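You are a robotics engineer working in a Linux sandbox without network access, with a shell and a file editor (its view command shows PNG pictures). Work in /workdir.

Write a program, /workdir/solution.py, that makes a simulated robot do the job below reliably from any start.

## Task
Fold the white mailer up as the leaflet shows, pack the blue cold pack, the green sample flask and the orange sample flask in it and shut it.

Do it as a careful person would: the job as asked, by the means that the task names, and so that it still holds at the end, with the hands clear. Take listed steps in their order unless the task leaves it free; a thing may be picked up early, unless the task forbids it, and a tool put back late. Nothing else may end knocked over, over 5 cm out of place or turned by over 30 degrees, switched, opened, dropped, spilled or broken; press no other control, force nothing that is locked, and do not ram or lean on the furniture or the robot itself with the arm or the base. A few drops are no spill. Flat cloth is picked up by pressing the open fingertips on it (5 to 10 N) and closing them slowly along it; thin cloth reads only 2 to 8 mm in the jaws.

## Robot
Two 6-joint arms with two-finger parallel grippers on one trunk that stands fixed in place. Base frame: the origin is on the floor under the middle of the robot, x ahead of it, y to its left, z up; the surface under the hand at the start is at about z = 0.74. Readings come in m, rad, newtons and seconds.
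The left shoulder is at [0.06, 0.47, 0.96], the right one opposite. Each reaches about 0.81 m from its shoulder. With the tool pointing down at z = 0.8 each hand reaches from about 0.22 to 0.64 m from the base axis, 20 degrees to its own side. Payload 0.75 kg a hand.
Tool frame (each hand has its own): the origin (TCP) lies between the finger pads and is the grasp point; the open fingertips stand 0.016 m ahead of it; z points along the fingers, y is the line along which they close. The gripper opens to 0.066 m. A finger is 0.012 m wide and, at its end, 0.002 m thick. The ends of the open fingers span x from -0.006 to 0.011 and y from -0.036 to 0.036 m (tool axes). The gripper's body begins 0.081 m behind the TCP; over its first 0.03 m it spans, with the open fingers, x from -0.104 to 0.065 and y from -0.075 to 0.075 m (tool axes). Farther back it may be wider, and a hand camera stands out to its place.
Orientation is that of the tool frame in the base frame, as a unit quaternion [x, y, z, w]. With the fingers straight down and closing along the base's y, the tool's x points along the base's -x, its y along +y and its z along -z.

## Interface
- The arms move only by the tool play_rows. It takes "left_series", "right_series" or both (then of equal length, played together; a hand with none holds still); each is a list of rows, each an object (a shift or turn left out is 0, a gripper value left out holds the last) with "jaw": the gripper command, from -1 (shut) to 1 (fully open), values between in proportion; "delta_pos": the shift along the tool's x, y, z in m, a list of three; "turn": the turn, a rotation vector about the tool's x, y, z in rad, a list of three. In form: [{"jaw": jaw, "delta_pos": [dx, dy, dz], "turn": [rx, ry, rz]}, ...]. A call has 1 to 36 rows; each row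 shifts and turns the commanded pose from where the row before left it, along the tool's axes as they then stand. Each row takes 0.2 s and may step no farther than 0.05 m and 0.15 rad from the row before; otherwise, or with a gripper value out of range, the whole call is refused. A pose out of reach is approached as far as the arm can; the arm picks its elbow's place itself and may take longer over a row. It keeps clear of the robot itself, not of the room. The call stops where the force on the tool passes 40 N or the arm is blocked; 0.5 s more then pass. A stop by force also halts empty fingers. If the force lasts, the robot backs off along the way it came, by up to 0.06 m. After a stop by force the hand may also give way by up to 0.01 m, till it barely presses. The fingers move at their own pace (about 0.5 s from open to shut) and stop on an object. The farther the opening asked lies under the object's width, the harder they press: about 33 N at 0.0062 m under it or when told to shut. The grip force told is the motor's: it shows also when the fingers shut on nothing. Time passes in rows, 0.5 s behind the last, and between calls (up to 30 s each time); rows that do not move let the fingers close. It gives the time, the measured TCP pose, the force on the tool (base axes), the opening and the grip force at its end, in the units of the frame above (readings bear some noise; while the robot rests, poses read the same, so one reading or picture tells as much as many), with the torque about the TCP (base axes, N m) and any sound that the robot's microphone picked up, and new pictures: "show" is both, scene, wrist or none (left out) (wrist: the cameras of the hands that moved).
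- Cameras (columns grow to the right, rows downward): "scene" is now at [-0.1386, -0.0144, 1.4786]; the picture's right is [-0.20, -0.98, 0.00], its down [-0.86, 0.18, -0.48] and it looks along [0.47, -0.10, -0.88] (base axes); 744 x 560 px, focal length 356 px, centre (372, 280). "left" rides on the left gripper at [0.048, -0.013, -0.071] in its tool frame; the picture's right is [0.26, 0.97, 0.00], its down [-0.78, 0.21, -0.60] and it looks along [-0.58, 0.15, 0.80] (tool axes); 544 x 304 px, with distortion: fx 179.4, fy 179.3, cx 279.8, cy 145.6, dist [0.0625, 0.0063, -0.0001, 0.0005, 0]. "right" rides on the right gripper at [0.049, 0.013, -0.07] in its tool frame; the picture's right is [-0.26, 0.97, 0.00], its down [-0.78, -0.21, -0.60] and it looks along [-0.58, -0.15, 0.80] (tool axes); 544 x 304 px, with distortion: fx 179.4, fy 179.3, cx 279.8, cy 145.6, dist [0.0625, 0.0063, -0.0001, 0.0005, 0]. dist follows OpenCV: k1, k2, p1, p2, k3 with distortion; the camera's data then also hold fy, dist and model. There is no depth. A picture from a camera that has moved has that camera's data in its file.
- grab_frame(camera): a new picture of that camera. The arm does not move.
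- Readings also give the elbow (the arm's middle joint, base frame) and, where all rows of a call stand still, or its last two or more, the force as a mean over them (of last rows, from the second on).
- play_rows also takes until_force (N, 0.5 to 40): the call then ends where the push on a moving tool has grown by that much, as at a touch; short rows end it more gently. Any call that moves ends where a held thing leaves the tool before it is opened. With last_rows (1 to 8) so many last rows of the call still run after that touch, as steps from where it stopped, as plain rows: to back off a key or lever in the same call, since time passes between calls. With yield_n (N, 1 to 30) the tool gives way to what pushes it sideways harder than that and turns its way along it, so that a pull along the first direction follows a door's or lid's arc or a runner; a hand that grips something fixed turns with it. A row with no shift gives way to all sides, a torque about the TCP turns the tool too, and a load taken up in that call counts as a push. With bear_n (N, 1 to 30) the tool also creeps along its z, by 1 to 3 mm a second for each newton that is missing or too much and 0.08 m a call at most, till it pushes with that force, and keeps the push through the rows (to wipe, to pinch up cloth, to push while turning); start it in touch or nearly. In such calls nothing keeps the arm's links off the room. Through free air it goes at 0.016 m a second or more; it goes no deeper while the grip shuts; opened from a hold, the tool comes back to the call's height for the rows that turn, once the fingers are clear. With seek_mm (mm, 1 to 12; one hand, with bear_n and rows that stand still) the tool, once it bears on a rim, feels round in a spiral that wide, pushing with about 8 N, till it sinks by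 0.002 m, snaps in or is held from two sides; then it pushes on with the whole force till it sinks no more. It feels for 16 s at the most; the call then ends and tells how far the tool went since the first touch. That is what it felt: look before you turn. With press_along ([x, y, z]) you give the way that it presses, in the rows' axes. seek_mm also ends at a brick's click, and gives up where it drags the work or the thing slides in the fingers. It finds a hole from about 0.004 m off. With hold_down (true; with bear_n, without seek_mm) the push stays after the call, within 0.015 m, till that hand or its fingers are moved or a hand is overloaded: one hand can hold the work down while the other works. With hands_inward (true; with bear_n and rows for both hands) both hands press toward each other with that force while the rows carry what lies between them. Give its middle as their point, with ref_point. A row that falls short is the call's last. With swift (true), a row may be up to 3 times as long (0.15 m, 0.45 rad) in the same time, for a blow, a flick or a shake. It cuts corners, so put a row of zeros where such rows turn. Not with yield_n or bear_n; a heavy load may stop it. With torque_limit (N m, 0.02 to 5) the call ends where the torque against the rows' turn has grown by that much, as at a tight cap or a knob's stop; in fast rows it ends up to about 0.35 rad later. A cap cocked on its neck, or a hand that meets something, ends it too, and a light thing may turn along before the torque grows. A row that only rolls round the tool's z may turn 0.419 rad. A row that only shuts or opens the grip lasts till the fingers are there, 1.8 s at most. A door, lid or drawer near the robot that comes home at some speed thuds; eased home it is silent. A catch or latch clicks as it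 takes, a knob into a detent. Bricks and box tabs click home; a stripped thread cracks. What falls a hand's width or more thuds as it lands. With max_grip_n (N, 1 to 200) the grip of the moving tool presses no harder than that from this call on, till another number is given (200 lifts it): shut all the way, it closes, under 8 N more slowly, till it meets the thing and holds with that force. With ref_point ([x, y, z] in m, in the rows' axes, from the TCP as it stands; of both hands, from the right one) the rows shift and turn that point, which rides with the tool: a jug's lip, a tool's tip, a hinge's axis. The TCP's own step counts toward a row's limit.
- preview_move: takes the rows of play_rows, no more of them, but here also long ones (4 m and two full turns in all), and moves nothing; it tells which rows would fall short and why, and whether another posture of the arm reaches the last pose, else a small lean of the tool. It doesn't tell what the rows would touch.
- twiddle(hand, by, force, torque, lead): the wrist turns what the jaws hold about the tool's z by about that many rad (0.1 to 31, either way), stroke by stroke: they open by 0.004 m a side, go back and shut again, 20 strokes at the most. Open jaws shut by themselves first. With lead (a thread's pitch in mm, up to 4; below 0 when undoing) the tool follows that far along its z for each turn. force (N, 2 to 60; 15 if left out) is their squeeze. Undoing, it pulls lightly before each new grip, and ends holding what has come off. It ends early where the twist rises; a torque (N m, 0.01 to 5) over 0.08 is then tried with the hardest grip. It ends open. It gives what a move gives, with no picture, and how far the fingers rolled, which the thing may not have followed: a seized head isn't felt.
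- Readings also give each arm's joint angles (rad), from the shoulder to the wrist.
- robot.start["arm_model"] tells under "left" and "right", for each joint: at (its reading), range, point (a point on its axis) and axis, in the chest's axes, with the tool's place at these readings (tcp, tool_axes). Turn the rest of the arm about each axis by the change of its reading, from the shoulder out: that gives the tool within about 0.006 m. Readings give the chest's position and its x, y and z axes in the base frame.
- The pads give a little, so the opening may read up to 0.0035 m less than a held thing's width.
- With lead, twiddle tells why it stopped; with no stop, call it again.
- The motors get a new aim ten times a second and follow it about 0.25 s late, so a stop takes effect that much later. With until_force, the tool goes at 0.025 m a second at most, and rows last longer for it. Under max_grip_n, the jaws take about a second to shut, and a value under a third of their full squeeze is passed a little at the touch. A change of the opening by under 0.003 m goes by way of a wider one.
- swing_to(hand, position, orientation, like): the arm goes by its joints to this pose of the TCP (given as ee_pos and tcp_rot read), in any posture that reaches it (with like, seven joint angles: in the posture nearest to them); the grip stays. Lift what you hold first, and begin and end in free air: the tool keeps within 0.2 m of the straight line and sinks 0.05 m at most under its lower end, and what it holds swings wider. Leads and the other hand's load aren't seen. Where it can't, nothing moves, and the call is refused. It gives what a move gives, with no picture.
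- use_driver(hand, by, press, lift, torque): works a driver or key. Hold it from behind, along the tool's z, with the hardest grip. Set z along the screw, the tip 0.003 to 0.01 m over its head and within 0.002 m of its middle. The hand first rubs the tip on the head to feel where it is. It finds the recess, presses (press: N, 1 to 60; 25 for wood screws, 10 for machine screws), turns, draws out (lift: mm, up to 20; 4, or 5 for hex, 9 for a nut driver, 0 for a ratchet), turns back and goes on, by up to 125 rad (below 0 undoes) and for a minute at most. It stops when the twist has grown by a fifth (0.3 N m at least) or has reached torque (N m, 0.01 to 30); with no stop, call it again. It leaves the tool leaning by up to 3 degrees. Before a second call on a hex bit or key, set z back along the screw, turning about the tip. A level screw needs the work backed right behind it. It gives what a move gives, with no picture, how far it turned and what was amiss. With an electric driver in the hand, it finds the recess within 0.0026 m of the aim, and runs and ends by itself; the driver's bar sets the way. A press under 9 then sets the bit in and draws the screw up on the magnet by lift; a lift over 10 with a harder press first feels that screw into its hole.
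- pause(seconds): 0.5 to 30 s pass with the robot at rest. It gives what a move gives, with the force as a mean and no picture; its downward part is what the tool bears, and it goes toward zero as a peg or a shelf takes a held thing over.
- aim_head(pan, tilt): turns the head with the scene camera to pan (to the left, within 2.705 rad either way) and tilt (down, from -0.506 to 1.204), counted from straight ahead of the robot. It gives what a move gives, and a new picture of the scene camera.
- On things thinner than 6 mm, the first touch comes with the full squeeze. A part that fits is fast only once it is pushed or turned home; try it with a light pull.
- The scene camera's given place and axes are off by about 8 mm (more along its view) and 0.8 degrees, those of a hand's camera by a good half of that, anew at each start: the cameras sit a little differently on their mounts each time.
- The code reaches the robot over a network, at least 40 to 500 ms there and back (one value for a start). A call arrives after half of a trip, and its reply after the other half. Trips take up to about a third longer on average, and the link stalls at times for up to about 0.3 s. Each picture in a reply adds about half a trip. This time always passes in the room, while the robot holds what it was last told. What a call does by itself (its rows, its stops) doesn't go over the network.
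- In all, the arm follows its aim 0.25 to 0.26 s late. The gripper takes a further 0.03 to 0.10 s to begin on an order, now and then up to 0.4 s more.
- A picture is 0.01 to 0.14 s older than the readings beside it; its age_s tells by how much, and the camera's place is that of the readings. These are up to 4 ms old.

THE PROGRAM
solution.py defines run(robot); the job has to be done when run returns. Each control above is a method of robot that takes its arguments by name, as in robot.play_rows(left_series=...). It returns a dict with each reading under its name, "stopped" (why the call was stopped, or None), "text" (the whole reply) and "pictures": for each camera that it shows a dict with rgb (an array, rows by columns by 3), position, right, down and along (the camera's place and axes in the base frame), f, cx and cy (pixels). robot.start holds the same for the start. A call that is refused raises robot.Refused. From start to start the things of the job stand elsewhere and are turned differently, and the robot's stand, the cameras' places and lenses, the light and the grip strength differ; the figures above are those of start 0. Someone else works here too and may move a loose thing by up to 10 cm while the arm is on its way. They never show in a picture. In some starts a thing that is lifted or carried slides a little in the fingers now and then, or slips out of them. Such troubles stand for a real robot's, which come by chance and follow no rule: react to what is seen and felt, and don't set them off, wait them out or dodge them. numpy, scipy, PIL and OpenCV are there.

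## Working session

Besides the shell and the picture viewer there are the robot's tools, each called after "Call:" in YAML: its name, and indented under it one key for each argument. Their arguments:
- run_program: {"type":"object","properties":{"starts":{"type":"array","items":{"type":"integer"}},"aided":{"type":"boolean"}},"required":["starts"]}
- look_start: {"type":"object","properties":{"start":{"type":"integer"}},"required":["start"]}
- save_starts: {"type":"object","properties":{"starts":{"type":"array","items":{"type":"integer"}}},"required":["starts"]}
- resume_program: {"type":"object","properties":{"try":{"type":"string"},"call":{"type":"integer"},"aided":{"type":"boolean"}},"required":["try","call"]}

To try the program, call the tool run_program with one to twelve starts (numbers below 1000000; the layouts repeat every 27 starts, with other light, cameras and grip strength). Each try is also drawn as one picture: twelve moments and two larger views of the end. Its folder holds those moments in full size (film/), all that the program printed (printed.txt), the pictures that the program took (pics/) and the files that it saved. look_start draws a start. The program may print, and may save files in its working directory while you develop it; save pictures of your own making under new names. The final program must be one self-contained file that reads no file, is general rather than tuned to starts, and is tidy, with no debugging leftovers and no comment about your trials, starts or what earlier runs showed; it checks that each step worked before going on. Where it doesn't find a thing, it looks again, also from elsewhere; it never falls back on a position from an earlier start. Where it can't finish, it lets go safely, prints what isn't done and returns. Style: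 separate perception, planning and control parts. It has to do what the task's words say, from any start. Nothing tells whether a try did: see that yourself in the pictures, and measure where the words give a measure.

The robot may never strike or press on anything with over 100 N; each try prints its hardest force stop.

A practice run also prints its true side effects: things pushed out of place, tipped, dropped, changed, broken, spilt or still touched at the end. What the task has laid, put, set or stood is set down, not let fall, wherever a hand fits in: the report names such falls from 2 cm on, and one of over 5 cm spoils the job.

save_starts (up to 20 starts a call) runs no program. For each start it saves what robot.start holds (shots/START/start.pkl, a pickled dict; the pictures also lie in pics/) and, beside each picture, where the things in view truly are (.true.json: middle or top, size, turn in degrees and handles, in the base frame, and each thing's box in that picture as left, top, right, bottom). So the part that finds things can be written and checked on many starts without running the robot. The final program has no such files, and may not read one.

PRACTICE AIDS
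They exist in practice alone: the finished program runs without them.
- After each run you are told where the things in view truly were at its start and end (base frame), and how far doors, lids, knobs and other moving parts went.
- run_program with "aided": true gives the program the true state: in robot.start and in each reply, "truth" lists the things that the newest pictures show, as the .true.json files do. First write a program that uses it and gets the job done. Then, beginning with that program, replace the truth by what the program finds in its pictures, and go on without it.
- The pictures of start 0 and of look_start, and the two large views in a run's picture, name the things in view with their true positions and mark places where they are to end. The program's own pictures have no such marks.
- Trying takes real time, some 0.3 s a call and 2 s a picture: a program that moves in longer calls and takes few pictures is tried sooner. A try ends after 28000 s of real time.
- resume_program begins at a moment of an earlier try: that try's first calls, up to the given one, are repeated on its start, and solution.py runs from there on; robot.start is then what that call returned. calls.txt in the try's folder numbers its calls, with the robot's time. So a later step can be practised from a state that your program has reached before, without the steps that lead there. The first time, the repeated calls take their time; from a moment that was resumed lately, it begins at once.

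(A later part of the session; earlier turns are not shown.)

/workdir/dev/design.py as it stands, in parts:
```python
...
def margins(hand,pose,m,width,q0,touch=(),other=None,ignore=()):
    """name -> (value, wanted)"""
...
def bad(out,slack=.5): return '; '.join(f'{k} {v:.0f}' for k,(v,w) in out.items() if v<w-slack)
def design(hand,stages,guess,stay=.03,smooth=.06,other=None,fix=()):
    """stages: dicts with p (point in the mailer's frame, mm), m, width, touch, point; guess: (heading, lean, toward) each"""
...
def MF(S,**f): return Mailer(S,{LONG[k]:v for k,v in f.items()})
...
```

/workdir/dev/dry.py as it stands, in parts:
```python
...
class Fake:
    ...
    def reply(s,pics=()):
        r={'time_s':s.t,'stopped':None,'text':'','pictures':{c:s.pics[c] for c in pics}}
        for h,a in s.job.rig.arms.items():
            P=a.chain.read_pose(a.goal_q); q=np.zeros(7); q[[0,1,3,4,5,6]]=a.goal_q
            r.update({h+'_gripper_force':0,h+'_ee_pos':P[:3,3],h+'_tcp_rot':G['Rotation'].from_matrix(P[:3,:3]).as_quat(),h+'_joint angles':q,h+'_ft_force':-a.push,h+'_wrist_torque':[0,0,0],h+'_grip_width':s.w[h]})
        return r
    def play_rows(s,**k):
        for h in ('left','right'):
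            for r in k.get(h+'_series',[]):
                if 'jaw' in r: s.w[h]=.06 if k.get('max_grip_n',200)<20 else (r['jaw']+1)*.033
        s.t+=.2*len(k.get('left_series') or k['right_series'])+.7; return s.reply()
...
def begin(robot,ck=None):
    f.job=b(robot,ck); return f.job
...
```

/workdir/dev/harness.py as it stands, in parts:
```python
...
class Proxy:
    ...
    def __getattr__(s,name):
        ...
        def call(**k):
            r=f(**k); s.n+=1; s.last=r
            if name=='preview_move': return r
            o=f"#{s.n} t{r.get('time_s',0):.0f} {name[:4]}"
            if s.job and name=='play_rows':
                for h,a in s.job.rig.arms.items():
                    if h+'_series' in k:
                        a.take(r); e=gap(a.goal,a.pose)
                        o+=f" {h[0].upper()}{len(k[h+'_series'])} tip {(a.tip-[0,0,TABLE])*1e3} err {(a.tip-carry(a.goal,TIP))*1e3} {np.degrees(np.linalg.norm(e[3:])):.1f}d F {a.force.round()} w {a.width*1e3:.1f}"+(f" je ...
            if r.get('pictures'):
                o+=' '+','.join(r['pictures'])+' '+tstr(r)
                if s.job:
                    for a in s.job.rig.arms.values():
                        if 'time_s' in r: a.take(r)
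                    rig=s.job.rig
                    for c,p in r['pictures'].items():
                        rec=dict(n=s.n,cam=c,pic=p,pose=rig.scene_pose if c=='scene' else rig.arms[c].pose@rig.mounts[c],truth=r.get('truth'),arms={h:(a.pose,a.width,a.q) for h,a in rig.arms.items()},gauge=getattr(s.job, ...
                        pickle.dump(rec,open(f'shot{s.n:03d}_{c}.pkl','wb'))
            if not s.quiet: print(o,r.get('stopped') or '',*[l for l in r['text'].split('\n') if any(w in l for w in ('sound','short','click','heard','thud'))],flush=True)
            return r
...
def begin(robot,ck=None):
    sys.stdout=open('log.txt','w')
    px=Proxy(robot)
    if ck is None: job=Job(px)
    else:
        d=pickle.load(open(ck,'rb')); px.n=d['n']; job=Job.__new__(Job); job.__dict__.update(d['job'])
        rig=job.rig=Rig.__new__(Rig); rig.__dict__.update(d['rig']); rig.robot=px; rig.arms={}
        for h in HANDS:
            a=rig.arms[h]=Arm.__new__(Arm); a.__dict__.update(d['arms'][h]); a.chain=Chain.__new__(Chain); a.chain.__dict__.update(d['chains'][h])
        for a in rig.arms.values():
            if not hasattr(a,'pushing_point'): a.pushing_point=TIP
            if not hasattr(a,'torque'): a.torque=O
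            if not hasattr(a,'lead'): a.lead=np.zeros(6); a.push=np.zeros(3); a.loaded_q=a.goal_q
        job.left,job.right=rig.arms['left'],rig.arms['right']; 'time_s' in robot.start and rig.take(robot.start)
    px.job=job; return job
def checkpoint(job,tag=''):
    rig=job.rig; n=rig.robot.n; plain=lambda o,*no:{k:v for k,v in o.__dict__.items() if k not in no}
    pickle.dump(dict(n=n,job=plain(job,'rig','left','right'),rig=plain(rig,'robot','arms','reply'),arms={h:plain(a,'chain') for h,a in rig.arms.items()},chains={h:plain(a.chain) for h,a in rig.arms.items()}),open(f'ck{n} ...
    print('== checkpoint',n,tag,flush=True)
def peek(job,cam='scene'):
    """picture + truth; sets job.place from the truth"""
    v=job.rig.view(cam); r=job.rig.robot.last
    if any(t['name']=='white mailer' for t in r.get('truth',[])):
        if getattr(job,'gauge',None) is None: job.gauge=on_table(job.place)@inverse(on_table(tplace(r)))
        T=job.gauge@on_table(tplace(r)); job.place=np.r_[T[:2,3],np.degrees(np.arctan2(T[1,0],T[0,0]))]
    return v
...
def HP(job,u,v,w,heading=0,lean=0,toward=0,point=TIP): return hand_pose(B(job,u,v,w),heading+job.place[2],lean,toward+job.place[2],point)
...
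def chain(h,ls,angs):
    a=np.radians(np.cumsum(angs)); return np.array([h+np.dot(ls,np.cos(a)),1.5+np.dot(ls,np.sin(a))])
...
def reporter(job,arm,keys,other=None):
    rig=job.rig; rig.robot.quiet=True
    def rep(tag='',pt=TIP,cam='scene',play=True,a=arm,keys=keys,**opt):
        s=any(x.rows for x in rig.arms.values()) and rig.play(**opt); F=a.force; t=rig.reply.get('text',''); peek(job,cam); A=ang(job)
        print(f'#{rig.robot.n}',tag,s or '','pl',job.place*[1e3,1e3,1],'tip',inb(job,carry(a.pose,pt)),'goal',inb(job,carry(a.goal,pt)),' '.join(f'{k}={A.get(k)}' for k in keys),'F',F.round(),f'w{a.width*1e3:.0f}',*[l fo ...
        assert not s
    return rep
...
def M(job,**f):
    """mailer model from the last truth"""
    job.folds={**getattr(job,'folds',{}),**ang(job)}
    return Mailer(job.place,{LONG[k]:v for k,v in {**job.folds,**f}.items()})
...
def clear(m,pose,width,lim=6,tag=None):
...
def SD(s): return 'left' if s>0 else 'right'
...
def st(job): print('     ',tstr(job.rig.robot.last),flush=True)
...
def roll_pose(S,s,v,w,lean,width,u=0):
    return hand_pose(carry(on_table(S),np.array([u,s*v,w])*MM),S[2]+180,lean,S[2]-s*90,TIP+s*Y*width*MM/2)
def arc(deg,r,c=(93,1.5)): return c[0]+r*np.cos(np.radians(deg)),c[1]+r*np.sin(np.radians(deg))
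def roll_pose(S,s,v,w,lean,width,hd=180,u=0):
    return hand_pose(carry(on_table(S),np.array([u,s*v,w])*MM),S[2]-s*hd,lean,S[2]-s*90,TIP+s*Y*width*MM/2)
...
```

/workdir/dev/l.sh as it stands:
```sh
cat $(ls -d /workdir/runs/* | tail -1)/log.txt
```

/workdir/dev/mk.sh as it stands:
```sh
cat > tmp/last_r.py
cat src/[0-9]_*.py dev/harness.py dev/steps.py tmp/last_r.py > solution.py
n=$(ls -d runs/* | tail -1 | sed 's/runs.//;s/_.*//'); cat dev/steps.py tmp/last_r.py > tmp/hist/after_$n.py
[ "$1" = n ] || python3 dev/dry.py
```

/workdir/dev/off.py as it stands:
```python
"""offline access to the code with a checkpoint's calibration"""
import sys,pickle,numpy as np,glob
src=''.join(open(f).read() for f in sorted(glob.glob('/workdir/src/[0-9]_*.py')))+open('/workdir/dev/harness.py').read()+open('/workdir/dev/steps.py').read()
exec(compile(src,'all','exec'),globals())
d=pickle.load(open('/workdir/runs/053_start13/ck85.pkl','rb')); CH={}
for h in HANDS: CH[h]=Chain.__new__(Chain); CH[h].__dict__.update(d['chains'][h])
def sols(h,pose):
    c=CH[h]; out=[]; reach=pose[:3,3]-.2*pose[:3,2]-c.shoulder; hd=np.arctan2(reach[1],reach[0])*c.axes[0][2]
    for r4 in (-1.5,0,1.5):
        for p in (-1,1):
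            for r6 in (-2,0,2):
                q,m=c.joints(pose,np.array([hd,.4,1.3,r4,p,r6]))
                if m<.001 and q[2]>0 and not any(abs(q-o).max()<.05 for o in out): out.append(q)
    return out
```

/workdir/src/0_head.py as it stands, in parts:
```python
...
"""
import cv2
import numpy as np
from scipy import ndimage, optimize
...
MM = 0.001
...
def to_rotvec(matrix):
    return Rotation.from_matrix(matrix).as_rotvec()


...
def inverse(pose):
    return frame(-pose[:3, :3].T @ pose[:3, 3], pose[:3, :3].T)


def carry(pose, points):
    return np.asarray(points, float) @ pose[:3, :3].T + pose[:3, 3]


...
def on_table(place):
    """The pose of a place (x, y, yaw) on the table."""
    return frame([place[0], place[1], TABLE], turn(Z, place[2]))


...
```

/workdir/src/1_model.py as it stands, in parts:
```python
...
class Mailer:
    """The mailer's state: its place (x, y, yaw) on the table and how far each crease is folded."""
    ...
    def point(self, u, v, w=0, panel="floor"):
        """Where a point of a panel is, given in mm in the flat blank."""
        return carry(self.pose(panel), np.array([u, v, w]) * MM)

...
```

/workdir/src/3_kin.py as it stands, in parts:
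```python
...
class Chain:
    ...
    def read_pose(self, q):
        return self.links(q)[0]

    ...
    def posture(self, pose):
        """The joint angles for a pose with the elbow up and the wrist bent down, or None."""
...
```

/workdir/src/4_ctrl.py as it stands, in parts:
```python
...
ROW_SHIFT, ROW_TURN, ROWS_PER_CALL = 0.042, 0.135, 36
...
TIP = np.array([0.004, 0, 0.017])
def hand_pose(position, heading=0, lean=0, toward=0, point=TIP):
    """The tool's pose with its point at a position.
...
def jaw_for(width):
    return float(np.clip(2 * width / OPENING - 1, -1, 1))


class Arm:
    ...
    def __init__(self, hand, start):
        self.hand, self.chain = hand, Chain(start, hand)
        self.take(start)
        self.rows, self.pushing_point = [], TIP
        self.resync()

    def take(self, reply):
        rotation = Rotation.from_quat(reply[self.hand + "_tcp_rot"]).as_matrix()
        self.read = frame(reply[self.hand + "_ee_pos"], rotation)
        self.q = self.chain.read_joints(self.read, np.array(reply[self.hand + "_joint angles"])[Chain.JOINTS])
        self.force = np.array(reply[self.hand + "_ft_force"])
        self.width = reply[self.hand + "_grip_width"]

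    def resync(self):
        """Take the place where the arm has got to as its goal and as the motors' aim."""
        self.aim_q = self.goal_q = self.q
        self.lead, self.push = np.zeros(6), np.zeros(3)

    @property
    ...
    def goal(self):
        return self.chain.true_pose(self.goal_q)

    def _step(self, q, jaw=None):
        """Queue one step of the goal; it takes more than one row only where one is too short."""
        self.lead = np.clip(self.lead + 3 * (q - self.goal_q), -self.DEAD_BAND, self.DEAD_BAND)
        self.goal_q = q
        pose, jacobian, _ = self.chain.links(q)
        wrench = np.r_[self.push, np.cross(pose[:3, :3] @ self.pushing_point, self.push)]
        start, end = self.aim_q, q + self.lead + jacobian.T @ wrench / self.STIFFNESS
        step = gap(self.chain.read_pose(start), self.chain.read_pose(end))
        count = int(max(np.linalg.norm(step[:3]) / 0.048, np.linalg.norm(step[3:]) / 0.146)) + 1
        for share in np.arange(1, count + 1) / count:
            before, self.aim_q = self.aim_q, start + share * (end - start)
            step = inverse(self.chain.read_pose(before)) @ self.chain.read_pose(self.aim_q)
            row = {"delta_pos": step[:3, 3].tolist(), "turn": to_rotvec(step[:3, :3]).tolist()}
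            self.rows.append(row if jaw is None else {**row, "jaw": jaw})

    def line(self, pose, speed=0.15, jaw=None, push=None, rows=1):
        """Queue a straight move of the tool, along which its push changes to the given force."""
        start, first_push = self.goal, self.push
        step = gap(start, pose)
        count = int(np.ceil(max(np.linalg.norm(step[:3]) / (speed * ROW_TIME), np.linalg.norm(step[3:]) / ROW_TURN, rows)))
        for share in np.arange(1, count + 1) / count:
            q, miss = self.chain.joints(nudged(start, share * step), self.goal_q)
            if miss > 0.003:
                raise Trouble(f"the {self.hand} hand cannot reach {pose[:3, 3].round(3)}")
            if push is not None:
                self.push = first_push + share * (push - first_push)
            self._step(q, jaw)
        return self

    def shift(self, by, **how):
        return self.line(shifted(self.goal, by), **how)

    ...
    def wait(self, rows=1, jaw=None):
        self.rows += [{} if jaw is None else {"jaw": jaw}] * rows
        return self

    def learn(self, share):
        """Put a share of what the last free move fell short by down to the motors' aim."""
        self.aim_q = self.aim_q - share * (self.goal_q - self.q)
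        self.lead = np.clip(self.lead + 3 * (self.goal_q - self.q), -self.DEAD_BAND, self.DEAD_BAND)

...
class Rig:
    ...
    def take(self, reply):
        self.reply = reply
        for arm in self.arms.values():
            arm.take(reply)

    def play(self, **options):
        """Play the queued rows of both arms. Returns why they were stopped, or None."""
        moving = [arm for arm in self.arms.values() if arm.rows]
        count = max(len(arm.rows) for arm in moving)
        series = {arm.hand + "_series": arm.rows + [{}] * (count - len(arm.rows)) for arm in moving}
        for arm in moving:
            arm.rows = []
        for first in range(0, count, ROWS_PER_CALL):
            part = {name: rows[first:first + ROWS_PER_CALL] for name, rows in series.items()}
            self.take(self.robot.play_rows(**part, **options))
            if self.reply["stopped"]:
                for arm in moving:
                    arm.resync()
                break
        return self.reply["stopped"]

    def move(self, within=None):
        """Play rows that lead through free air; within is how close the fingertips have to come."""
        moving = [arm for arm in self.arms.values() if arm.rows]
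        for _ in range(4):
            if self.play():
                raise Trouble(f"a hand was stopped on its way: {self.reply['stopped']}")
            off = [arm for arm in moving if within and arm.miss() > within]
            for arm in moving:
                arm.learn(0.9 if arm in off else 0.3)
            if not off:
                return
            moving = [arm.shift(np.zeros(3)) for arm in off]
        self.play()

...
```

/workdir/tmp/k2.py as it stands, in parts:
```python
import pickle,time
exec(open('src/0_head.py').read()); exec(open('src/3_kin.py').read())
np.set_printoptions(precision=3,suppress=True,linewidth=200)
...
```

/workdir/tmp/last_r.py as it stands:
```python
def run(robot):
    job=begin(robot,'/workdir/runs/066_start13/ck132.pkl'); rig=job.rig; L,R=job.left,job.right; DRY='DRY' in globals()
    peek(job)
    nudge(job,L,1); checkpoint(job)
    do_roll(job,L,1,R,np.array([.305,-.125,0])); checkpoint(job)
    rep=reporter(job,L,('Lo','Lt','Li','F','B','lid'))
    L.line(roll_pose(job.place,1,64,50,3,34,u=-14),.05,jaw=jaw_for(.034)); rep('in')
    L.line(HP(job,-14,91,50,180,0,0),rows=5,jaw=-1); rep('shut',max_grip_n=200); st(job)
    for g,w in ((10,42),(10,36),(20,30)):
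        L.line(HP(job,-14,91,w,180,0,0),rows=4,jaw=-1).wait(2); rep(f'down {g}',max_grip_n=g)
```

```bash
cd /workdir; cat > tmp/e.py <<'EOF'
exec(open('/workdir/dev/design.py').read())
S=np.array([.305,-.125,0]); rng=np.random.default_rng(0); res=[]
def lo_from(p): # wall angle when its outer face rests on point p (v,w)
    return np.degrees(np.arctan2(p[1]-1.5,p[0]-93))+np.degrees(np.arcsin(5/np.hypot(p[0]-93,p[1]-1.5)))
for hd in (-105,-112,-120):
  for lean in (42,50,58):
    for to in (-100,-112,-124):
      for w in (35,55):
        W=.066; back=TIP+Y*W/2
        pose=hand_pose(Mailer(S).point(62.5,80,w),hd,lean,to,back)
        tp=carry(inverse(on_table(S))@pose,[TIP+Y*W/2,TIP-Y*W/2])*1e3
        lo=lo_from(tp[1,1:]); 
        if not 55<lo<84: continue
        m=MF(S,F=90,B=90,lid=-3,LFe=88,LBe=88,Lo=lo,Lt=3,Li=22,RBe=-25)
        q=CH['left'].posture(pose)
        if q is None: print(hd,lean,to,w,'no'); continue
        out,q=margins('left',pose,m,W,q,('back','left outer'))
        print(hd,lean,to,w,tp[1].round(),round(lo),bad(out))
EOF
python3 tmp/e.py
```

```text
-105 50 -124 35 [  3. 103.  51.] 84 mount/lid 5; mount/flap 3; rail/left wing -0; mount/left wing -1; wrist/left wing 7
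-105 58 -124 35 [  4. 105.  53.] 82 rail/left wing 5; mount/left wing -0
-112 42 -100 35 [  1. 101.  26.] 82 f/back -3; f/left back ear 2; f/left wing -1; rail/left wing 2; mount/left wing 1; wrist/left wing -1
-112 42 -112 35 [  1. 105.  35.] 79 mount/lid 8; mount/flap 10; rail/left wing 1; mount/left wing -1; wrist/left wing 0
-112 42 -112 55 [  1. 105.  55.] 83 mount/lid 11; mount/flap 10; f/left wing 3; rail/left wing 1; mount/left wing -1; wrist/left wing 1
-112 42 -124 35 [  3. 108.  44.] 77 mount/lid 1; mount/flap -1; rail/left wing -0; mount/left wing -1; wrist/left wing 3; f/left outer -1; f/left top 1; f/left inner 3; mount/left inner 13
-112 42 -124 55 [  3. 108.  64.] 81 mount/lid 7; mount/flap -1; rail/left wing 1; mount/left wing -1; wrist/left wing 6; f/left top 1
-112 50 -112 35 [  1. 105.  35.] 79 mount/lid 11; mount/flap 11; rail/left wing 1; mount/left wing 0; wrist/left wing 5
-112 50 -112 55 [  1. 105.  55.] 83 mount/flap 12; rail/left wing -0; mount/left wing -0; wrist/left wing 4
-112 50 -124 35 [  4. 109.  46.] 76 mount/lid 6; mount/flap 1; rail/left wing -1; mount/left wing -1; wrist/left wing 5
-112 50 -124 55 [  4. 109.  66.] 80 mount/flap 1; rail/left wing -1; mount/left wing 1; wrist/left wing 5; f/left top 1
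-112 58 -112 35 [  1. 105.  35.] 79 rail/left wing 10; mount/left wing -0
-112 58 -112 55 [  1. 105.  55.] 83 rail/left wing 1; mount/left wing 2
-112 58 -124 35 [  5. 110.  47.] 75 rail/left wing 7; mount/left wing 1
-112 58 -124 55 [  5. 110.  67.] 80 rail/left wing 3; mount/left wing 3; f/left top 2
-120 42 -100 35 [  4. 107.  20.] 65 f/back -5; f/left back ear -0; f/left wing 1; rail/left wing -1; mount/left wing 4; wrist/left wing 2; f/left outer -5; f/left top 0; f/left inner -1; rail/left inner -0; mount/left inner -1; wrist/left inner 7
-120 42 -100 55 [  4. 107.  40.] 77 f/lid 3; f/left wing -0; rail/left wing -1; mount/left wing 5; wrist/left wing 3; f/left inner 2
-120 42 -112 35 [  4. 111.  29.] 66 rail/left wing 0; mount/left wing -1; wrist/left wing 3; f/left outer -4; f/left top 1; f/left inner -1; rail/left inner 3; mount/left inner 0
-120 42 -112 55 [  4. 111.  49.] 75 f/lid 3; f/left wing 2; rail/left wing -1; mount/left wing 1; wrist/left wing 4; f/left top 2; f/left inner 3
-120 42 -124 35 [  6. 114.  38.] 67 mount/lid 2; mount/flap 3; rail/left wing 1; mount/left wing 1; wrist/left wing 5; f/left outer -2; f/left top 2; f/left inner -1; rail/left inner 7; mount/left inner 2
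-120 42 -124 55 [  6. 114.  58.] 74 mount/lid 8; mount/flap 4; rail/left wing -0; mount/left wing -0; wrist/left wing 7; f/left top 0; f/left inner 1
-120 50 -100 35 [  4. 105.  18.] 68 f/back -4; f/left back ear 1; f/left wing -1; rail/left wing 1; mount/left wing 6; wrist/left wing 3; rail/left inner 12; mount/left inner 5
-120 50 -100 55 [  4. 105.  38.] 79 f/back -1; f/left wing -1; rail/left wing -0; mount/left wing 4; wrist/left wing 3; f/left inner 3
-120 50 -112 35 [  4. 110.  28.] 67 rail/left wing 5; mount/left wing 0; wrist/left wing 7; f/left top 3; mount/left inner 5
-120 50 -112 55 [  4. 110.  48.] 76 f/left wing 3; rail/left wing 3; mount/left wing 1; wrist/left wing 7
-120 50 -124 35 [  6. 114.  39.] 67 mount/lid 8; mount/flap 4; rail/left wing 1; mount/left wing -0; wrist/left wing 10; f/left outer -4; f/left top 0; f/left inner 1; mount/left inner 8
-120 50 -124 55 [  6. 114.  59.] 74 mount/flap 4; rail/left wing 1; mount/left wing 1; wrist/left wing 10; f/left top 1; f/left inner 3
-120 58 -100 35 [  3. 103.  16.] 73 f/left back ear 1; f/left wing -1; rail/left wing 8; mount/left wing 11; table 17
-120 58 -100 55 [  3. 103.  36.] 83 f/left back ear 2; f/left wing -1; rail/left wing 2; mount/left wing 11
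-120 58 -112 35 [  4. 109.  27.] 68 rail/left wing 12; mount/left wing -1; table 25
-120 58 -112 55 [  4. 109.  47.] 77 rail/left wing 5; mount/left wing 3
-120 58 -124 35 [  7. 115.  39.] 66 rail/left wing 12; mount/left wing 1; f/left top 3
-120 58 -124 55 [  7. 115.  59.] 74 rail/left wing 4; mount/left wing 7; f/left top 3
```

```bash
cd /workdir; cat >> dev/steps.py <<'EOF'
def side_pose(S,s,u,v,w,lean,width):
    """fingers pointing inward, jaws along u; (u,v,w) is the rear fingertip"""
    return hand_pose(carry(on_table(S),np.array([u,s*v,w])*MM),S[2]-s*90,lean,S[2]-s*90,TIP+s*Y*width*MM/2)
def right_back(job,a,s):
    k=SD(s)[0].upper(); rep=reporter(job,a,(k+'o',k+'t',k+'i',k+'Fe',k+'Be','F','B','lid',k+'w')); pl=job.place.copy(); pt=TIP+s*Y*.033
    def go(*pts,tag=None):
        for u,v,w,lean,width in pts: a.line(side_pose(pl,s,u,v,w,lean,width),.08,jaw=jaw_for(width*MM))
        rep(tag or (u,v,w),pt); clear(M(job),a.pose,a.width,3,tag='')
    go((30,152,92,45,0),(100,152,100,48,66))
    go((100,110,112,50,66))
    go((53,110,112,50,66))
    go((66,112,112,50,66),(66,156,98,45,66))
    go((0,156,92,42,0))
def roll_over(job,a,s,u=-14):
    k=SD(s)[0].upper(); rep=reporter(job,a,(k+'o',k+'t',k+'i',k+'Fe',k+'Be','F','B','lid'))
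    def go(*pts,speed=.08,tag=None):
        for v,w,lean,width,hd in pts: a.line(roll_pose(job.place,s,v,w,lean,width,hd,u),speed,jaw=jaw_for(width*MM))
        rep(tag or (round(v),round(w))); clear(M(job),a.pose,a.width,3,tag='')
    go((*arc(70,100),32,0,155))
    go((*arc(88,102),26,20,175),(*arc(102,104),20,45,180))
    go((50,100,16,62,180),(39,84,16,64,180))
    go((41,62,14,60,180),(50,45,8,48,180))
EOF
cat > tmp/r.py <<'EOF'
def run(robot):
    job=begin(robot,'/workdir/runs/067_start13/ck165.pkl'); rig=job.rig; L,R=job.left,job.right; DRY='DRY' in globals()
    peek(job)
    right_back(job,L,1); checkpoint(job)
    roll_over(job,L,1); checkpoint(job)
    rep=reporter(job,L,('Lo','Lt','Li','F','B','lid'))
    L.line(roll_pose(job.place,1,64,50,3,34,u=-14),.05,jaw=jaw_for(.034)); rep('in')
    L.line(HP(job,-14,91,50,180,0,0),rows=5,jaw=-1); rep('shut',max_grip_n=200); st(job)
    for g,w in ((10,42),(10,36),(20,30)):
        L.line(HP(job,-14,91,w,180,0,0),rows=4,jaw=-1).wait(2); rep(f'down {g}',max_grip_n=g)
EOF
sh dev/mk.sh < tmp/r.py
```

```text
dry ok, sim s 24
```

Call:
resume_program:
  try: "067_start13"
  call: 165
  aided: true

```text
start 13: the program ran to its end; ended at 258 s after 29 calls; force stops 0; side effects: sample box front is still touched; sample box left side is still touched; sample box left inner is still touched; picture: runs/072_start13/film.png
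truly, at the start (base frame, m): white mailer middle [0.295, -0.243, 0.741], turned -92.0 degrees; blue cold pack middle [0.355, 0.093, 0.748], turned 11.0 degrees; white mailer inside top [0.299, -0.243, 0.743], turned -92.0 degrees; green sample flask middle [0.508, -0.024, 0.749], turned -65.0 degrees; orange sample flask middle [0.545, -0.453, 0.749], turned -124.0 degrees; white mailer right back ear middle [0.386, -0.362, 0.741], turned to 0.0 degrees (shut 90.0, open 0.0); white mailer right lid wing middle [0.482, -0.359, 0.741], turned to 0.0 degrees (shut 90.0, open 0.0); white mailer left inner wall middle [0.303, -0.031, 0.741], turned to 0.0 degrees (shut 90.0, open 0.0); white mailer left wall top middle [0.301, -0.071, 0.741], turned to 0.0 degrees (shut 90.0, open 0.0); white mailer left outer wall middle [0.3, -0.112, 0.741], turned to -0.0 degrees (shut 90.0, open 0.0); white mailer right wall top middle [0.289, -0.414, 0.741], turned to 0.0 degrees (shut 90.0, open 0.0); white mailer right outer wall middle [0.291, -0.374, 0.741], turned to -0.0 degrees (shut 90.0, open 0.0); white mailer right inner wall middle [0.288, -0.455, 0.741], turned to 0.0 degrees (shut 90.0, open 0.0); white mailer back wall middle [0.392, -0.246, 0.741], turned to -0.0 degrees (shut 90.0, open 0.0); white mailer lid middle [0.487, -0.249, 0.741], turned to -0.0 degrees (shut 90.0, open 0.0); white mailer left front ear middle [0.204, -0.123, 0.741], turned to -0.0 degrees (shut 90.0, open 0.0)
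truly, at the end (base frame, m): white mailer middle [0.311, -0.127, 0.741], turned -91.0 degrees; blue cold pack middle [0.315, 0.128, 0.748], turned 24.0 degrees; white mailer inside top [0.315, -0.127, 0.743], turned -91.0 degrees; green sample flask middle [0.509, -0.021, 0.749], turned -63.0 degrees; orange sample flask middle [0.54, -0.388, 0.749], turned -125.0 degrees; white mailer left inner wall middle [0.312, -0.04, 0.783], turned to 121.1 degrees (shut 90.0, open 0.0); white mailer left outer wall middle [0.312, -0.034, 0.779], turned to 90.4 degrees (shut 90.0, open 0.0); white mailer left front ear middle [0.28, -0.036, 0.777], turned to 90.0 degrees (shut 90.0, open 0.0); white mailer right front ear middle [0.25, -0.242, 0.778], turned to 0.3 degrees (shut 90.0, open 0.0); white mailer left back ear middle [0.347, -0.037, 0.779], turned to 90.0 degrees (shut 90.0, open 0.0); white mailer front wall middle [0.252, -0.126, 0.779], turned to 90.6 degrees (shut 90.0, open 0.0); white mailer right outer wall middle [0.309, -0.258, 0.742], turned to 0.6 degrees (shut 90.0, open 0.0); white mailer left lid wing middle [0.378, -0.018, 0.874], turned to 11.0 degrees (shut 90.0, open 0.0); white mailer back wall middle [0.372, -0.128, 0.779], turned to 86.7 degrees (shut 90.0, open 0.0); white mailer right wall top middle [0.308, -0.299, 0.742], turned to 0.2 degrees (shut 90.0, open 0.0); white mailer right back ear middle [0.381, -0.242, 0.777], turned to -25.5 degrees (shut 90.0, open 0.0)
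truly, parts that move: white mailer right back ear turns from 90 (shut) to 0 (open) degrees: 0 at the start, -29 to 0 on the way, -25.5 at the end; white mailer right lid wing turns from 90 (shut) to 0 (open) degrees: 0 at the start, -1 to 0 on the way, -1 at the end; white mailer left inner wall turns from 90 (shut) to 0 (open) degrees: 0 at the start, 0 to 130.7 on the way, 121.1 at the end; white mailer left wall top turns from 90 (shut) to 0 (open) degrees: 0 at the start, 0 to 8.4 on the way, 8.4 at the end; white mailer left outer wall turns from 90 (shut) to 0 (open) degrees: -0 at the start, -0 to 90.4 on the way, 90.4 at the end; white mailer right wall top turns from 90 (shut) to 0 (open) degrees: 0 at the start, 0 to 0.2 on the way, 0.2 at the end; white mailer right outer wall turns from 90 (shut) to 0 (open) degrees: -0 at the start, -0 to 0.9 on the way, 0.6 at the end; white mailer right inner wall turns from 90 (shut) to 0 (open) degrees: 0 at the start, -0.1 to 0 on the way, -0.1 at the end
```

```bash
cd /workdir; sh dev/l.sh | cut -c1-220
```

```text
#166 t0 grab scene base [0.313, -0.128, 0.741] yaw -2 tilt 0 | F=91 B=81 LFe=88 LBe=84 Lo=66 Lt=3 Li=23 Ro=1 Lw=12 
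#168 (100, 152, 100)  pl [ 318.2 -126.5   -2.1] tip [ 97.2 152.8 100.5] goal [100. 152. 100.] Lo=54.2 Lt=2.6 Li=23.2 LFe=None LBe=80.4 F=90.5 B=80.6 lid=None Lw=12.0 F [-8.  6.  2.] w66
   clear  f-/left inner 1
#170 (100, 110, 112)  pl [ 318.2 -126.5   -2.1] tip [ 99.4 112.7 112.6] goal [100. 110. 112.] Lo=74.2 Lt=None Li=23.4 LFe=88.6 LBe=85.5 F=90.5 B=79.2 lid=-5.1 Lw=12.0 F [-7.  8.  2.] w66
   clear  f-/left inner -1
#172 (53, 110, 112)  pl [ 316.6 -125.7   -1.4] tip [ 62.5 112.9 114. ] goal [ 56.  108.6 112. ] Lo=72.1 Lt=None Li=26.8 LFe=88.6 LBe=87.6 F=90.7 B=87.7 lid=-4.7 Lw=11.9 F [10. -7. -4.] w66
   clear  f+/left wing -1; f-/left inner -1
#174 (66, 156, 98)  pl [ 316.6 -125.7   -1.4] tip [ 67.8 154.3  99.7] goal [ 69.6 154.4  98. ] Lo=52.4 Lt=3.1 Li=23.8 LFe=87.4 LBe=85.1 F=90.6 B=87.7 lid=None Lw=11.0 F [ 6. -6. -6.] w66
   clear  f-/left inner 1
#176 (0, 156, 92)  pl [ 316.6 -125.7   -1.4] tip [ 36.5 155.4  93.5] goal [ 36.6 154.8  92. ] Lo=51.8 Lt=2.7 Li=23.2 LFe=87.4 LBe=84.8 F=90.6 B=87.4 lid=None Lw=11.0 F [ 6. -6. -6.] w0
   clear  f+/left inner 0; f-/left inner 0
== checkpoint 176 
#178 (127, 95)  pl [ 316.6 -125.5   -1.4] tip [-14.1 129.2  96.9] goal [-14.  127.   95.5] Lo=66.3 Lt=2.7 Li=23.2 LFe=88.2 LBe=86.5 F=90.6 B=86.7 lid=None F [-5.  9.  2.] w0
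   clear  f+/left inner -1; f-/left inner 1
#180 (71, 103)  pl [ 316.6 -125.5   -1.4] tip [-12.2  95.7  97.4] goal [-14.   92.5  95.5] Lo=90.3 Lt=None Li=32.1 LFe=90.0 LBe=90.0 F=90.6 B=86.6 lid=-4.7 F [-5. 12.  2.] w45
   clear  f+/left inner -1
#182 (39, 84)  pl [ 316.6 -125.5   -1.4] tip [-10.6  72.4  78.4] goal [-14.   69.8  75.2] Lo=90.3 Lt=None Li=52.3 LFe=90.0 LBe=90.0 F=90.5 B=86.6 lid=-4.7 F [-5. 13.  3.] w64
   clear  f+/left inner -1
#184 (50, 45)  pl [ 316.6 -125.5   -1.4] tip [-12.   74.1  46.1] goal [-14.   73.8  41.7] Lo=85.2 Lt=None Li=97.7 LFe=89.3 LBe=88.9 F=90.5 B=86.5 lid=-4.7 F [-5. 12.  4.] w48
   clear  f+/left inner -1; f-/left outer -0; f-/left top 2
== checkpoint 184 
#186 in  pl [ 316.4 -125.3   -1.1] tip [-13.2  80.8  52.2] goal [-13.3  80.9  49.1] Lo=87.2 Lt=None Li=112.1 F=90.6 B=86.5 lid=-4.7 F [-4. 11.  2.] w32
#188 shut  pl [ 316.2 -125.1   -0.8] tip [-14.   87.5  52.2] goal [-13.4  90.9  50. ] Lo=90.4 Lt=None Li=130.0 F=90.6 B=86.6 lid=None F [-6. 11.  1.] w12
      base [0.311, -0.127, 0.742] yaw -1 tilt 0 | F=91 B=87 LFe=90 LBe=90 RBe=-26 Lo=90 Li=130 Ro=1 Lw=11
#190 down 10  pl [ 316.2 -124.9   -0.7] tip [-13.9  87.9  52. ] goal [-13.8  90.8  42. ] Lo=90.4 Lt=None Li=126.1 F=90.6 B=86.6 lid=None F [0. 1. 9.] w11
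#192 down 10  pl [ 316.2 -125.1   -0.8] tip [-14.   88.5  50.7] goal [-14.2  91.2  36. ] Lo=90.4 Lt=None Li=124.1 F=90.6 B=86.6 lid=None F [-1.  5. 15.] w11
#194 down 20  pl [ 316.2 -125.1   -0.8] tip [-13.7  89.   49. ] goal [-14.  91.  30.] Lo=90.4 Lt=None Li=121.4 F=90.6 B=86.7 lid=None F [-2.  3. 21.] w8
```

```bash
cd /workdir; cat > tmp/r.py <<'EOF'
def run(robot):
    job=begin(robot,'/workdir/runs/072_start13/ck184.pkl'); rig=job.rig; L,R=job.left,job.right; DRY='DRY' in globals()
    peek(job); pl=job.place.copy()
    rep=reporter(job,L,('Lo','Lt','Li','F','B','lid'))
    at=lambda v,w,lean=18,u=-43: hand_pose(carry(on_table(pl),np.array([u,v,w])*MM),pl[2]+180,lean,pl[2]+180)
    L.line(at(80,42,10,-30),.05,jaw=jaw_for(.036)); rep('in')
    L.line(at(87,32),.05,jaw=jaw_for(.02),rows=4); rep('20'); clear(M(job),L.pose,L.width,4,tag='')
    for w in (24,18,12,6):
        L.line(at(88,w),.05,rows=2); rep(w); clear(M(job),L.pose,L.width,1,tag='')
        if L.force[2]>13: break
    checkpoint(job)
    L.shift(.002*Y,rows=3,jaw=jaw_for(.013)); rep('13')
    L.shift(.001*Y,rows=3,jaw=-1).wait(4); rep('grip',max_grip_n=10)
    L.shift(-.004*Z).wait(4); rep('more',max_grip_n=10)
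    L.wait(2,jaw=jaw_for(.03)).shift(-.1*L.goal[:3,2]); rep('off',max_grip_n=200); st(job); rep('',cam='left',keys=('Lo','Lt','Li'))
EOF
sh dev/mk.sh < tmp/r.py
```

```text
dry ok, sim s 14
```

Call:
resume_program:
  try: "072_start13"
  call: 184
  aided: true

```text
start 13: the program crashed; ended at 251 s after 5 calls; force stops 0; side effects: sample box front is still touched; sample box left side is still touched; sample box left inner is still touched; picture: runs/073_start13/film.png
truly, at the start (base frame, m): white mailer middle [0.295, -0.243, 0.741], turned -92.0 degrees; blue cold pack middle [0.355, 0.093, 0.748], turned 11.0 degrees; white mailer inside top [0.299, -0.243, 0.743], turned -92.0 degrees; green sample flask middle [0.508, -0.024, 0.749], turned -65.0 degrees; orange sample flask middle [0.545, -0.453, 0.749], turned -124.0 degrees; white mailer right back ear middle [0.386, -0.362, 0.741], turned to 0.0 degrees (shut 90.0, open 0.0); white mailer right lid wing middle [0.482, -0.359, 0.741], turned to 0.0 degrees (shut 90.0, open 0.0); white mailer left inner wall middle [0.303, -0.031, 0.741], turned to 0.0 degrees (shut 90.0, open 0.0); white mailer left wall top middle [0.301, -0.071, 0.741], turned to 0.0 degrees (shut 90.0, open 0.0); white mailer left outer wall middle [0.3, -0.112, 0.741], turned to -0.0 degrees (shut 90.0, open 0.0); white mailer right wall top middle [0.289, -0.414, 0.741], turned to 0.0 degrees (shut 90.0, open 0.0); white mailer right outer wall middle [0.291, -0.374, 0.741], turned to -0.0 degrees (shut 90.0, open 0.0); white mailer right inner wall middle [0.288, -0.455, 0.741], turned to 0.0 degrees (shut 90.0, open 0.0); white mailer back wall middle [0.392, -0.246, 0.741], turned to -0.0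 degrees (shut 90.0, open 0.0); white mailer lid middle [0.487, -0.249, 0.741], turned to -0.0 degrees (shut 90.0, open 0.0); white mailer left front ear middle [0.204, -0.123, 0.741], turned to -0.0 degrees (shut 90.0, open 0.0)
truly, at the end (base frame, m): white mailer middle [0.311, -0.127, 0.742], turned -91.0 degrees; blue cold pack middle [0.315, 0.128, 0.748], turned 24.0 degrees; white mailer inside top [0.315, -0.127, 0.743], turned -91.0 degrees; orange sample flask middle [0.54, -0.388, 0.749], turned -125.0 degrees; white mailer left inner wall middle [0.313, -0.049, 0.787], turned to 131.9 degrees (shut 90.0, open 0.0); white mailer left outer wall middle [0.313, -0.034, 0.779], turned to 90.3 degrees (shut 90.0, open 0.0); white mailer left wall top middle [0.313, -0.036, 0.82], turned to 29.8 degrees (shut 90.0, open 0.0); white mailer right front ear middle [0.25, -0.242, 0.778], turned to 0.3 degrees (shut 90.0, open 0.0); white mailer front wall middle [0.253, -0.126, 0.779], turned to 90.7 degrees (shut 90.0, open 0.0); white mailer right outer wall middle [0.308, -0.258, 0.742], turned to 0.5 degrees (shut 90.0, open 0.0); white mailer left lid wing middle [0.38, -0.019, 0.874], turned to 11.0 degrees (shut 90.0, open 0.0); white mailer back wall middle [0.373, -0.129, 0.779], turned to 86.5 degrees (shut 90.0, open 0.0); white mailer right wall top middle [0.307, -0.299, 0.742], turned to 0.2 degrees (shut 90.0, open 0.0); white mailer right back ear middle [0.381, -0.243, 0.777], turned to -25.5 degrees (shut 90.0, open 0.0); white mailer lid middle [0.383, -0.129, 0.873], turned to -4.7 degrees (shut 90.0, open 0.0); white mailer right lid wing middle [0.381, -0.239, 0.873], turned to -1.0 degrees (shut 90.0, open 0.0)
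truly, parts that move: white mailer right back ear turns from 90 (shut) to 0 (open) degrees: 0 at the start, -25.5 to 0 on the way, -25.5 at the end; white mailer right lid wing turns from 90 (shut) to 0 (open) degrees: 0 at the start, -1 to 0 on the way, -1 at the end; white mailer left inner wall turns from 90 (shut) to 0 (open) degrees: 0 at the start, 0 to 132 on the way, 131.9 at the end; white mailer left wall top turns from 90 (shut) to 0 (open) degrees: 0 at the start, 0 to 33.7 on the way, 29.8 at the end; white mailer left outer wall turns from 90 (shut) to 0 (open) degrees: -0 at the start, -0 to 90.3 on the way, 90.3 at the end; white mailer right wall top turns from 90 (shut) to 0 (open) degrees: 0 at the start, 0 to 0.2 on the way, 0.2 at the end; white mailer right outer wall turns from 90 (shut) to 0 (open) degrees: -0 at the start, -0 to 0.6 on the way, 0.5 at the end; white mailer right inner wall turns from 90 (shut) to 0 (open) degrees: 0 at the start, 0 to 0 on the way, 0 at the end
Traceback (most recent call last):
  File "solution.py", line 1158, in run
    L.line(at(87,32),.05,jaw=jaw_for(.02),rows=4); rep('20'); clear(M(job),L.pose,L.width,4,tag='')
                                                   ~~~^^^^^^
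  File "solution.py", line 791, in rep
    assert not s
           ^^^^^
AssertionError
```

```bash
cd /workdir; sh dev/l.sh | cut -c1-220
```

```text
#185 t0 grab scene base [0.311, -0.127, 0.741] yaw -1 tilt 0 | F=90 B=86 LFe=89 LBe=89 Lo=85 Lt=33 Li=98 Ro=1 lid=-5 Lw=11 
#187 in  pl [ 316.2 -125.1   -0.8] tip [-23.9  79.1  46.1] goal [-28.8  79.9  42. ] Lo=87.6 Lt=28.5 Li=113.8 F=90.7 B=86.5 lid=None F [-8. 15.  2.] w36
#189 20 stopped in row 4 (left hand): the held thing left the tool; the commanded pose is now the measured one pl [ 316.4 -125.3   -1.1] tip [-29.8  83.8  39.7] goal [-29.8  83.8  39.7] Lo=90.3 Lt=29.8 Li=131.9 F=90.7 B=
```

```bash
cd /workdir; python3 - <<'EOF'
p='src/4_ctrl.py'; s=open(p).read()
s=s.replace("""        self.aim_q = self.goal_q = self.q
        self.lead, self.push = np.zeros(6), np.zeros(3)
""","""        self.sent_q = self.aim_q = self.goal_q = self.q
        self.lead, self.push, self.rows = np.zeros(6), np.zeros(3), []
""")
s=s.replace("        self.rows, self.pushing_point = [], TIP\n","        self.pushing_point = TIP\n")
old=s[s.index("        for share in np.arange(1, count + 1) / count:\n            before"):s.index("    def line(")]
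s=s.replace(old,"""        self.rows += [(start + share * (end - start), jaw) for share in np.arange(1, count + 1) / count]
        self.aim_q = end

    def send(self, count):
        \"\"\"The first queued rows in the robot's form, as steps from the motors' last aim.\"\"\"
        series = []
        for aim_q, jaw in self.rows[:count]:
            while True:
                step = inverse(self.chain.read_pose(self.sent_q)) @ self.chain.read_pose(aim_q)
                shift, rotation = step[:3, 3], to_rotvec(step[:3, :3])
                if np.linalg.norm(shift) < 0.0495 and np.linalg.norm(rotation) < 0.149:
                    break
                aim_q = 0.9 * aim_q + 0.1 * self.sent_q
            self.sent_q = aim_q
            series.append({"delta_pos": shift.tolist(), "turn": rotation.tolist(), **({} if jaw is None else {"jaw": jaw})})
        return series

""")
s=s.replace("""        self.rows += [{} if jaw is None else {"jaw": jaw}] * rows
""","""        self.rows += [(self.aim_q, jaw)] * rows
""")
s=s.replace("""        self.aim_q = self.aim_q - share * (self.goal_q - self.q)
""","""        self.sent_q = self.aim_q = self.aim_q - share * (self.goal_q - self.q)
""")
old=s[s.index("        series = {arm.hand + \"_series\": arm.rows +"):s.index("    def move(")]
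s=s.replace(old,"""        for arm in moving:
            arm.wait(count - len(arm.rows))
        for _ in range(count + 8):
            series = {arm.hand + "_series": arm.send(ROWS_PER_CALL) for arm in moving}
            self.take(self.robot.play_rows(**series, **options))
            stopped, done = self.reply["stopped"], ROWS_PER_CALL
            if stopped and "left the tool" not in stopped:
                break
            if stopped:
                # Loose card that springs off the fingers ends a call too: go on from there.
                done = int(re.search(r"row (\\d+)", stopped)[1]) - 1
            for arm in moving:
                arm.rows = arm.rows[done:]
                if stopped:
                    arm.sent_q = arm.q
                    arm.wait()
            if not moving[0].rows:
                return None
        for arm in moving:
            arm.resync()
        return stopped

""")
open(p,'w').write(s)
p='src/0_head.py'; s=open(p).read(); s=s.replace("import cv2\n","import re\n\nimport cv2\n"); open(p,'w').write(s)
p='dev/harness.py'; s=open(p).read(); s=s.replace("            if not hasattr(a,'torque')","            if not hasattr(a,'sent_q'): a.sent_q=a.aim_q\n            if not hasattr(a,'torque')")
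s=s.replace("            if not s.quiet: print(o,","            if not s.quiet or r.get('stopped'): print(o,"); open(p,'w').write(s)
EOF
sed -i "s/rep('20');/rep('20'); print('R',R.force,inb(job,R.tip));/" tmp/r.py; sh dev/mk.sh < tmp/r.py
```

```text
dry ok, sim s 14
```

Call:
resume_program:
  try: "072_start13"
  call: 184
  aided: true

```text
start 13: the program ran to its end; ended at 272 s after 24 calls; force stops 0; side effects: sample box front is still touched; sample box left dust is still touched; picture: runs/074_start13/film.png
truly, at the start (base frame, m): white mailer middle [0.295, -0.243, 0.741], turned -92.0 degrees; blue cold pack middle [0.355, 0.093, 0.748], turned 11.0 degrees; white mailer inside top [0.299, -0.243, 0.743], turned -92.0 degrees; green sample flask middle [0.508, -0.024, 0.749], turned -65.0 degrees; orange sample flask middle [0.545, -0.453, 0.749], turned -124.0 degrees; white mailer right back ear middle [0.386, -0.362, 0.741], turned to 0.0 degrees (shut 90.0, open 0.0); white mailer right lid wing middle [0.482, -0.359, 0.741], turned to 0.0 degrees (shut 90.0, open 0.0); white mailer left inner wall middle [0.303, -0.031, 0.741], turned to 0.0 degrees (shut 90.0, open 0.0); white mailer left wall top middle [0.301, -0.071, 0.741], turned to 0.0 degrees (shut 90.0, open 0.0); white mailer left outer wall middle [0.3, -0.112, 0.741], turned to -0.0 degrees (shut 90.0, open 0.0); white mailer right wall top middle [0.289, -0.414, 0.741], turned to 0.0 degrees (shut 90.0, open 0.0); white mailer right outer wall middle [0.291, -0.374, 0.741], turned to -0.0 degrees (shut 90.0, open 0.0); white mailer right inner wall middle [0.288, -0.455, 0.741], turned to 0.0 degrees (shut 90.0, open 0.0); white mailer back wall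 middle [0.392, -0.246, 0.741], turned to -0.0 degrees (shut 90.0, open 0.0); white mailer lid middle [0.487, -0.249, 0.741], turned to -0.0 degrees (shut 90.0, open 0.0); white mailer left front ear middle [0.204, -0.123, 0.741], turned to -0.0 degrees (shut 90.0, open 0.0)
truly, at the end (base frame, m): white mailer middle [0.309, -0.124, 0.742], turned -90.0 degrees; blue cold pack middle [0.315, 0.128, 0.748], turned 24.0 degrees; white mailer inside top [0.313, -0.124, 0.743], turned -90.0 degrees; orange sample flask middle [0.54, -0.388, 0.749], turned -125.0 degrees; white mailer left inner wall middle [0.309, -0.017, 0.82], turned to 76.1 degrees (shut 90.0, open 0.0); white mailer right front ear middle [0.25, -0.24, 0.778], turned to 0.3 degrees (shut 90.0, open 0.0); white mailer front wall middle [0.25, -0.124, 0.779], turned to 90.4 degrees (shut 90.0, open 0.0); white mailer left wall top middle [0.309, 0.017, 0.804], turned to 32.8 degrees (shut 90.0, open 0.0); white mailer left front ear middle [0.277, -0.033, 0.778], turned to 87.1 degrees (shut 90.0, open 0.0); white mailer left lid wing middle [0.383, -0.015, 0.874], turned to 11.0 degrees (shut 90.0, open 0.0); white mailer left back ear middle [0.346, -0.03, 0.781], turned to 81.4 degrees (shut 90.0, open 0.0); white mailer left outer wall middle [0.309, -0.007, 0.772], turned to 50.6 degrees (shut 90.0, open 0.0); white mailer right outer wall middle [0.309, -0.255, 0.742], turned to 0.3 degrees (shut 90.0, open 0.0); white mailer lid middle [0.388, -0.125, 0.873], turned to -5.0 degrees (shut 90.0, open 0.0); white mailer right wall top middle [0.308, -0.296, 0.742], turned to 0.2 degrees (shut 90.0, open 0.0); white mailer back wall middle [0.372, -0.124, 0.779], turned to 83.4 degrees (shut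 90.0, open 0.0)
truly, parts that move: white mailer right back ear turns from 90 (shut) to 0 (open) degrees: 0 at the start, -25.5 to 0 on the way, -25.5 at the end; white mailer right lid wing turns from 90 (shut) to 0 (open) degrees: 0 at the start, -1 to 0 on the way, -1 at the end; white mailer left inner wall turns from 90 (shut) to 0 (open) degrees: 0 at the start, 0 to 132.6 on the way, 76.1 at the end; white mailer left wall top turns from 90 (shut) to 0 (open) degrees: 0 at the start, 0 to 59.5 on the way, 32.8 at the end; white mailer left outer wall turns from 90 (shut) to 0 (open) degrees: -0 at the start, -0 to 90.4 on the way, 50.6 at the end; white mailer right wall top turns from 90 (shut) to 0 (open) degrees: 0 at the start, 0 to 0.2 on the way, 0.2 at the end; white mailer right outer wall turns from 90 (shut) to 0 (open) degrees: -0 at the start, -0 to 0.6 on the way, 0.3 at the end; white mailer right inner wall turns from 90 (shut) to 0 (open) degrees: 0 at the start, 0 to 0 on the way, 0 at the end
```

```bash
cd /workdir; sh dev/l.sh | cut -c1-220
```

```text
#185 t0 grab scene base [0.311, -0.127, 0.741] yaw -1 tilt 0 | F=90 B=86 LFe=89 LBe=89 Lo=85 Lt=33 Li=98 Ro=1 lid=-5 Lw=11 
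#187 in  pl [ 315.6 -124.7   -0.7] tip [-21.7  80.   45.2] goal [-28.   79.6  42. ] Lo=88.0 Lt=27.2 Li=117.2 F=90.7 B=86.5 lid=None F [-8. 16.  2.] w36
#188 t251 play L4 tip [292.9 -40.3  42. ] err [17.1 -2.8 10. ] 5.4d F [ 4. -7. -1.] w 23.1 je [  4 -25  -2 -75 -31  29] lag [ -9  35  -4  77  33 -33] stopped in row 4 (left hand): the held thing left the tool; the comman
#190 20  pl [ 313.4 -122.5    0.8] tip [-26.5  84.3  38.5] goal [-36.4  85.6  32. ] Lo=90.4 Lt=30.5 Li=132.2 F=90.7 B=86.5 lid=None F [-4.  8.  4.] w20
R [-0.8  1.1 -0.6] [-58.6 -64.4  27.3]
   clear  f+/left inner -1; f-/left front ear 3; f-/left outer -0; f-/left top 1; cube/left wing 1
#192 24  pl [ 313.4 -122.3    0.8] tip [-28.4  87.1  30.6] goal [-36.4  86.4  24. ] Lo=90.4 Lt=42.4 Li=127.2 F=90.7 B=86.5 lid=None F [0. 0. 4.] w20
   clear  f+/left inner -0
#194 18  pl [ 313.4 -122.3    0.8] tip [-30.9  86.6  22.2] goal [-36.4  86.4  18. ] Lo=90.4 Lt=42.9 Li=127.2 F=90.7 B=86.5 lid=None F [-7. 11.  5.] w21
   clear  f+/left inner 0
#196 12  pl [ 313.4 -122.3    0.8] tip [-31.8  86.7  16.5] goal [-36.4  86.4  12. ] Lo=90.4 Lt=44.1 Li=126.6 F=90.7 B=86.6 lid=None F [-6.  9.  5.] w21
   clear  f+/left inner -0; cube/left top -0; cube/left inner -0
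#198 6  pl [ 313.4 -122.3    0.8] tip [-32.1  86.2  10.4] goal [-36.4  86.4   6. ] Lo=90.4 Lt=45.0 Li=126.2 F=90.7 B=86.6 lid=None F [-5.  8.  5.] w21
   clear  f+/left inner -0; cube/left outer -1; cube/left top -1; cube/left inner -1
== checkpoint 198 
#199 t261 play L3 tip [280.7 -34.8   8.1] err [ 4.8 -0.4  2.1] 0.8d F [  5. -10.  -1.] w 13.0 je [-7 -2 -4 -1 -3  5] lag [ 2 -8 10  3  1 -9] stopped in row 3 (left hand): the held thing left the tool; the commanded pose 
#201 13  pl [ 313.4 -122.3    0.5] tip [-32.5  88.6   8.5] goal [-36.8  88.2   6. ] Lo=90.4 Lt=55.2 Li=121.7 F=90.7 B=86.6 lid=None F [ 2. -2. -2.] w13
#203 grip  pl [ 313.2 -122.3    0.3] tip [-32.3  89.6   7.9] goal [-36.9  89.1   6. ] Lo=90.4 Lt=58.9 Li=120.7 F=90.8 B=86.6 lid=None F [ 4. -6. -1.] w9
#205 more  pl [ 313.2 -122.3    0.3] tip [-32.3  89.6   7.7] goal [-36.9  89.1   2. ] Lo=90.3 Lt=59.5 Li=120.1 F=90.8 B=86.6 lid=None F [-6. 13.  8.] w9
#207 off  pl [ 314.4 -122.3    0.1] tip [-6.9 90.2 95.8] goal [-7.6 88.1 97.1] Lo=50.6 Lt=32.8 Li=76.1 F=90.4 B=83.4 lid=-5.0 F [-10.  18.  -0.] w30
      base [0.309, -0.124, 0.742] yaw 0 tilt 0 | F=90 B=83 LFe=87 LBe=81 Lo=51 Lt=33 Li=76 lid=-5 Lw=11
#208   pl [ 314.4 -122.3    0.1] tip [-6.9 90.2 95.8] goal [-7.6 88.1 97.1] Lo=50.6 Lt=32.8 Li=76.1 F [-10.  18.  -0.] w30
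```

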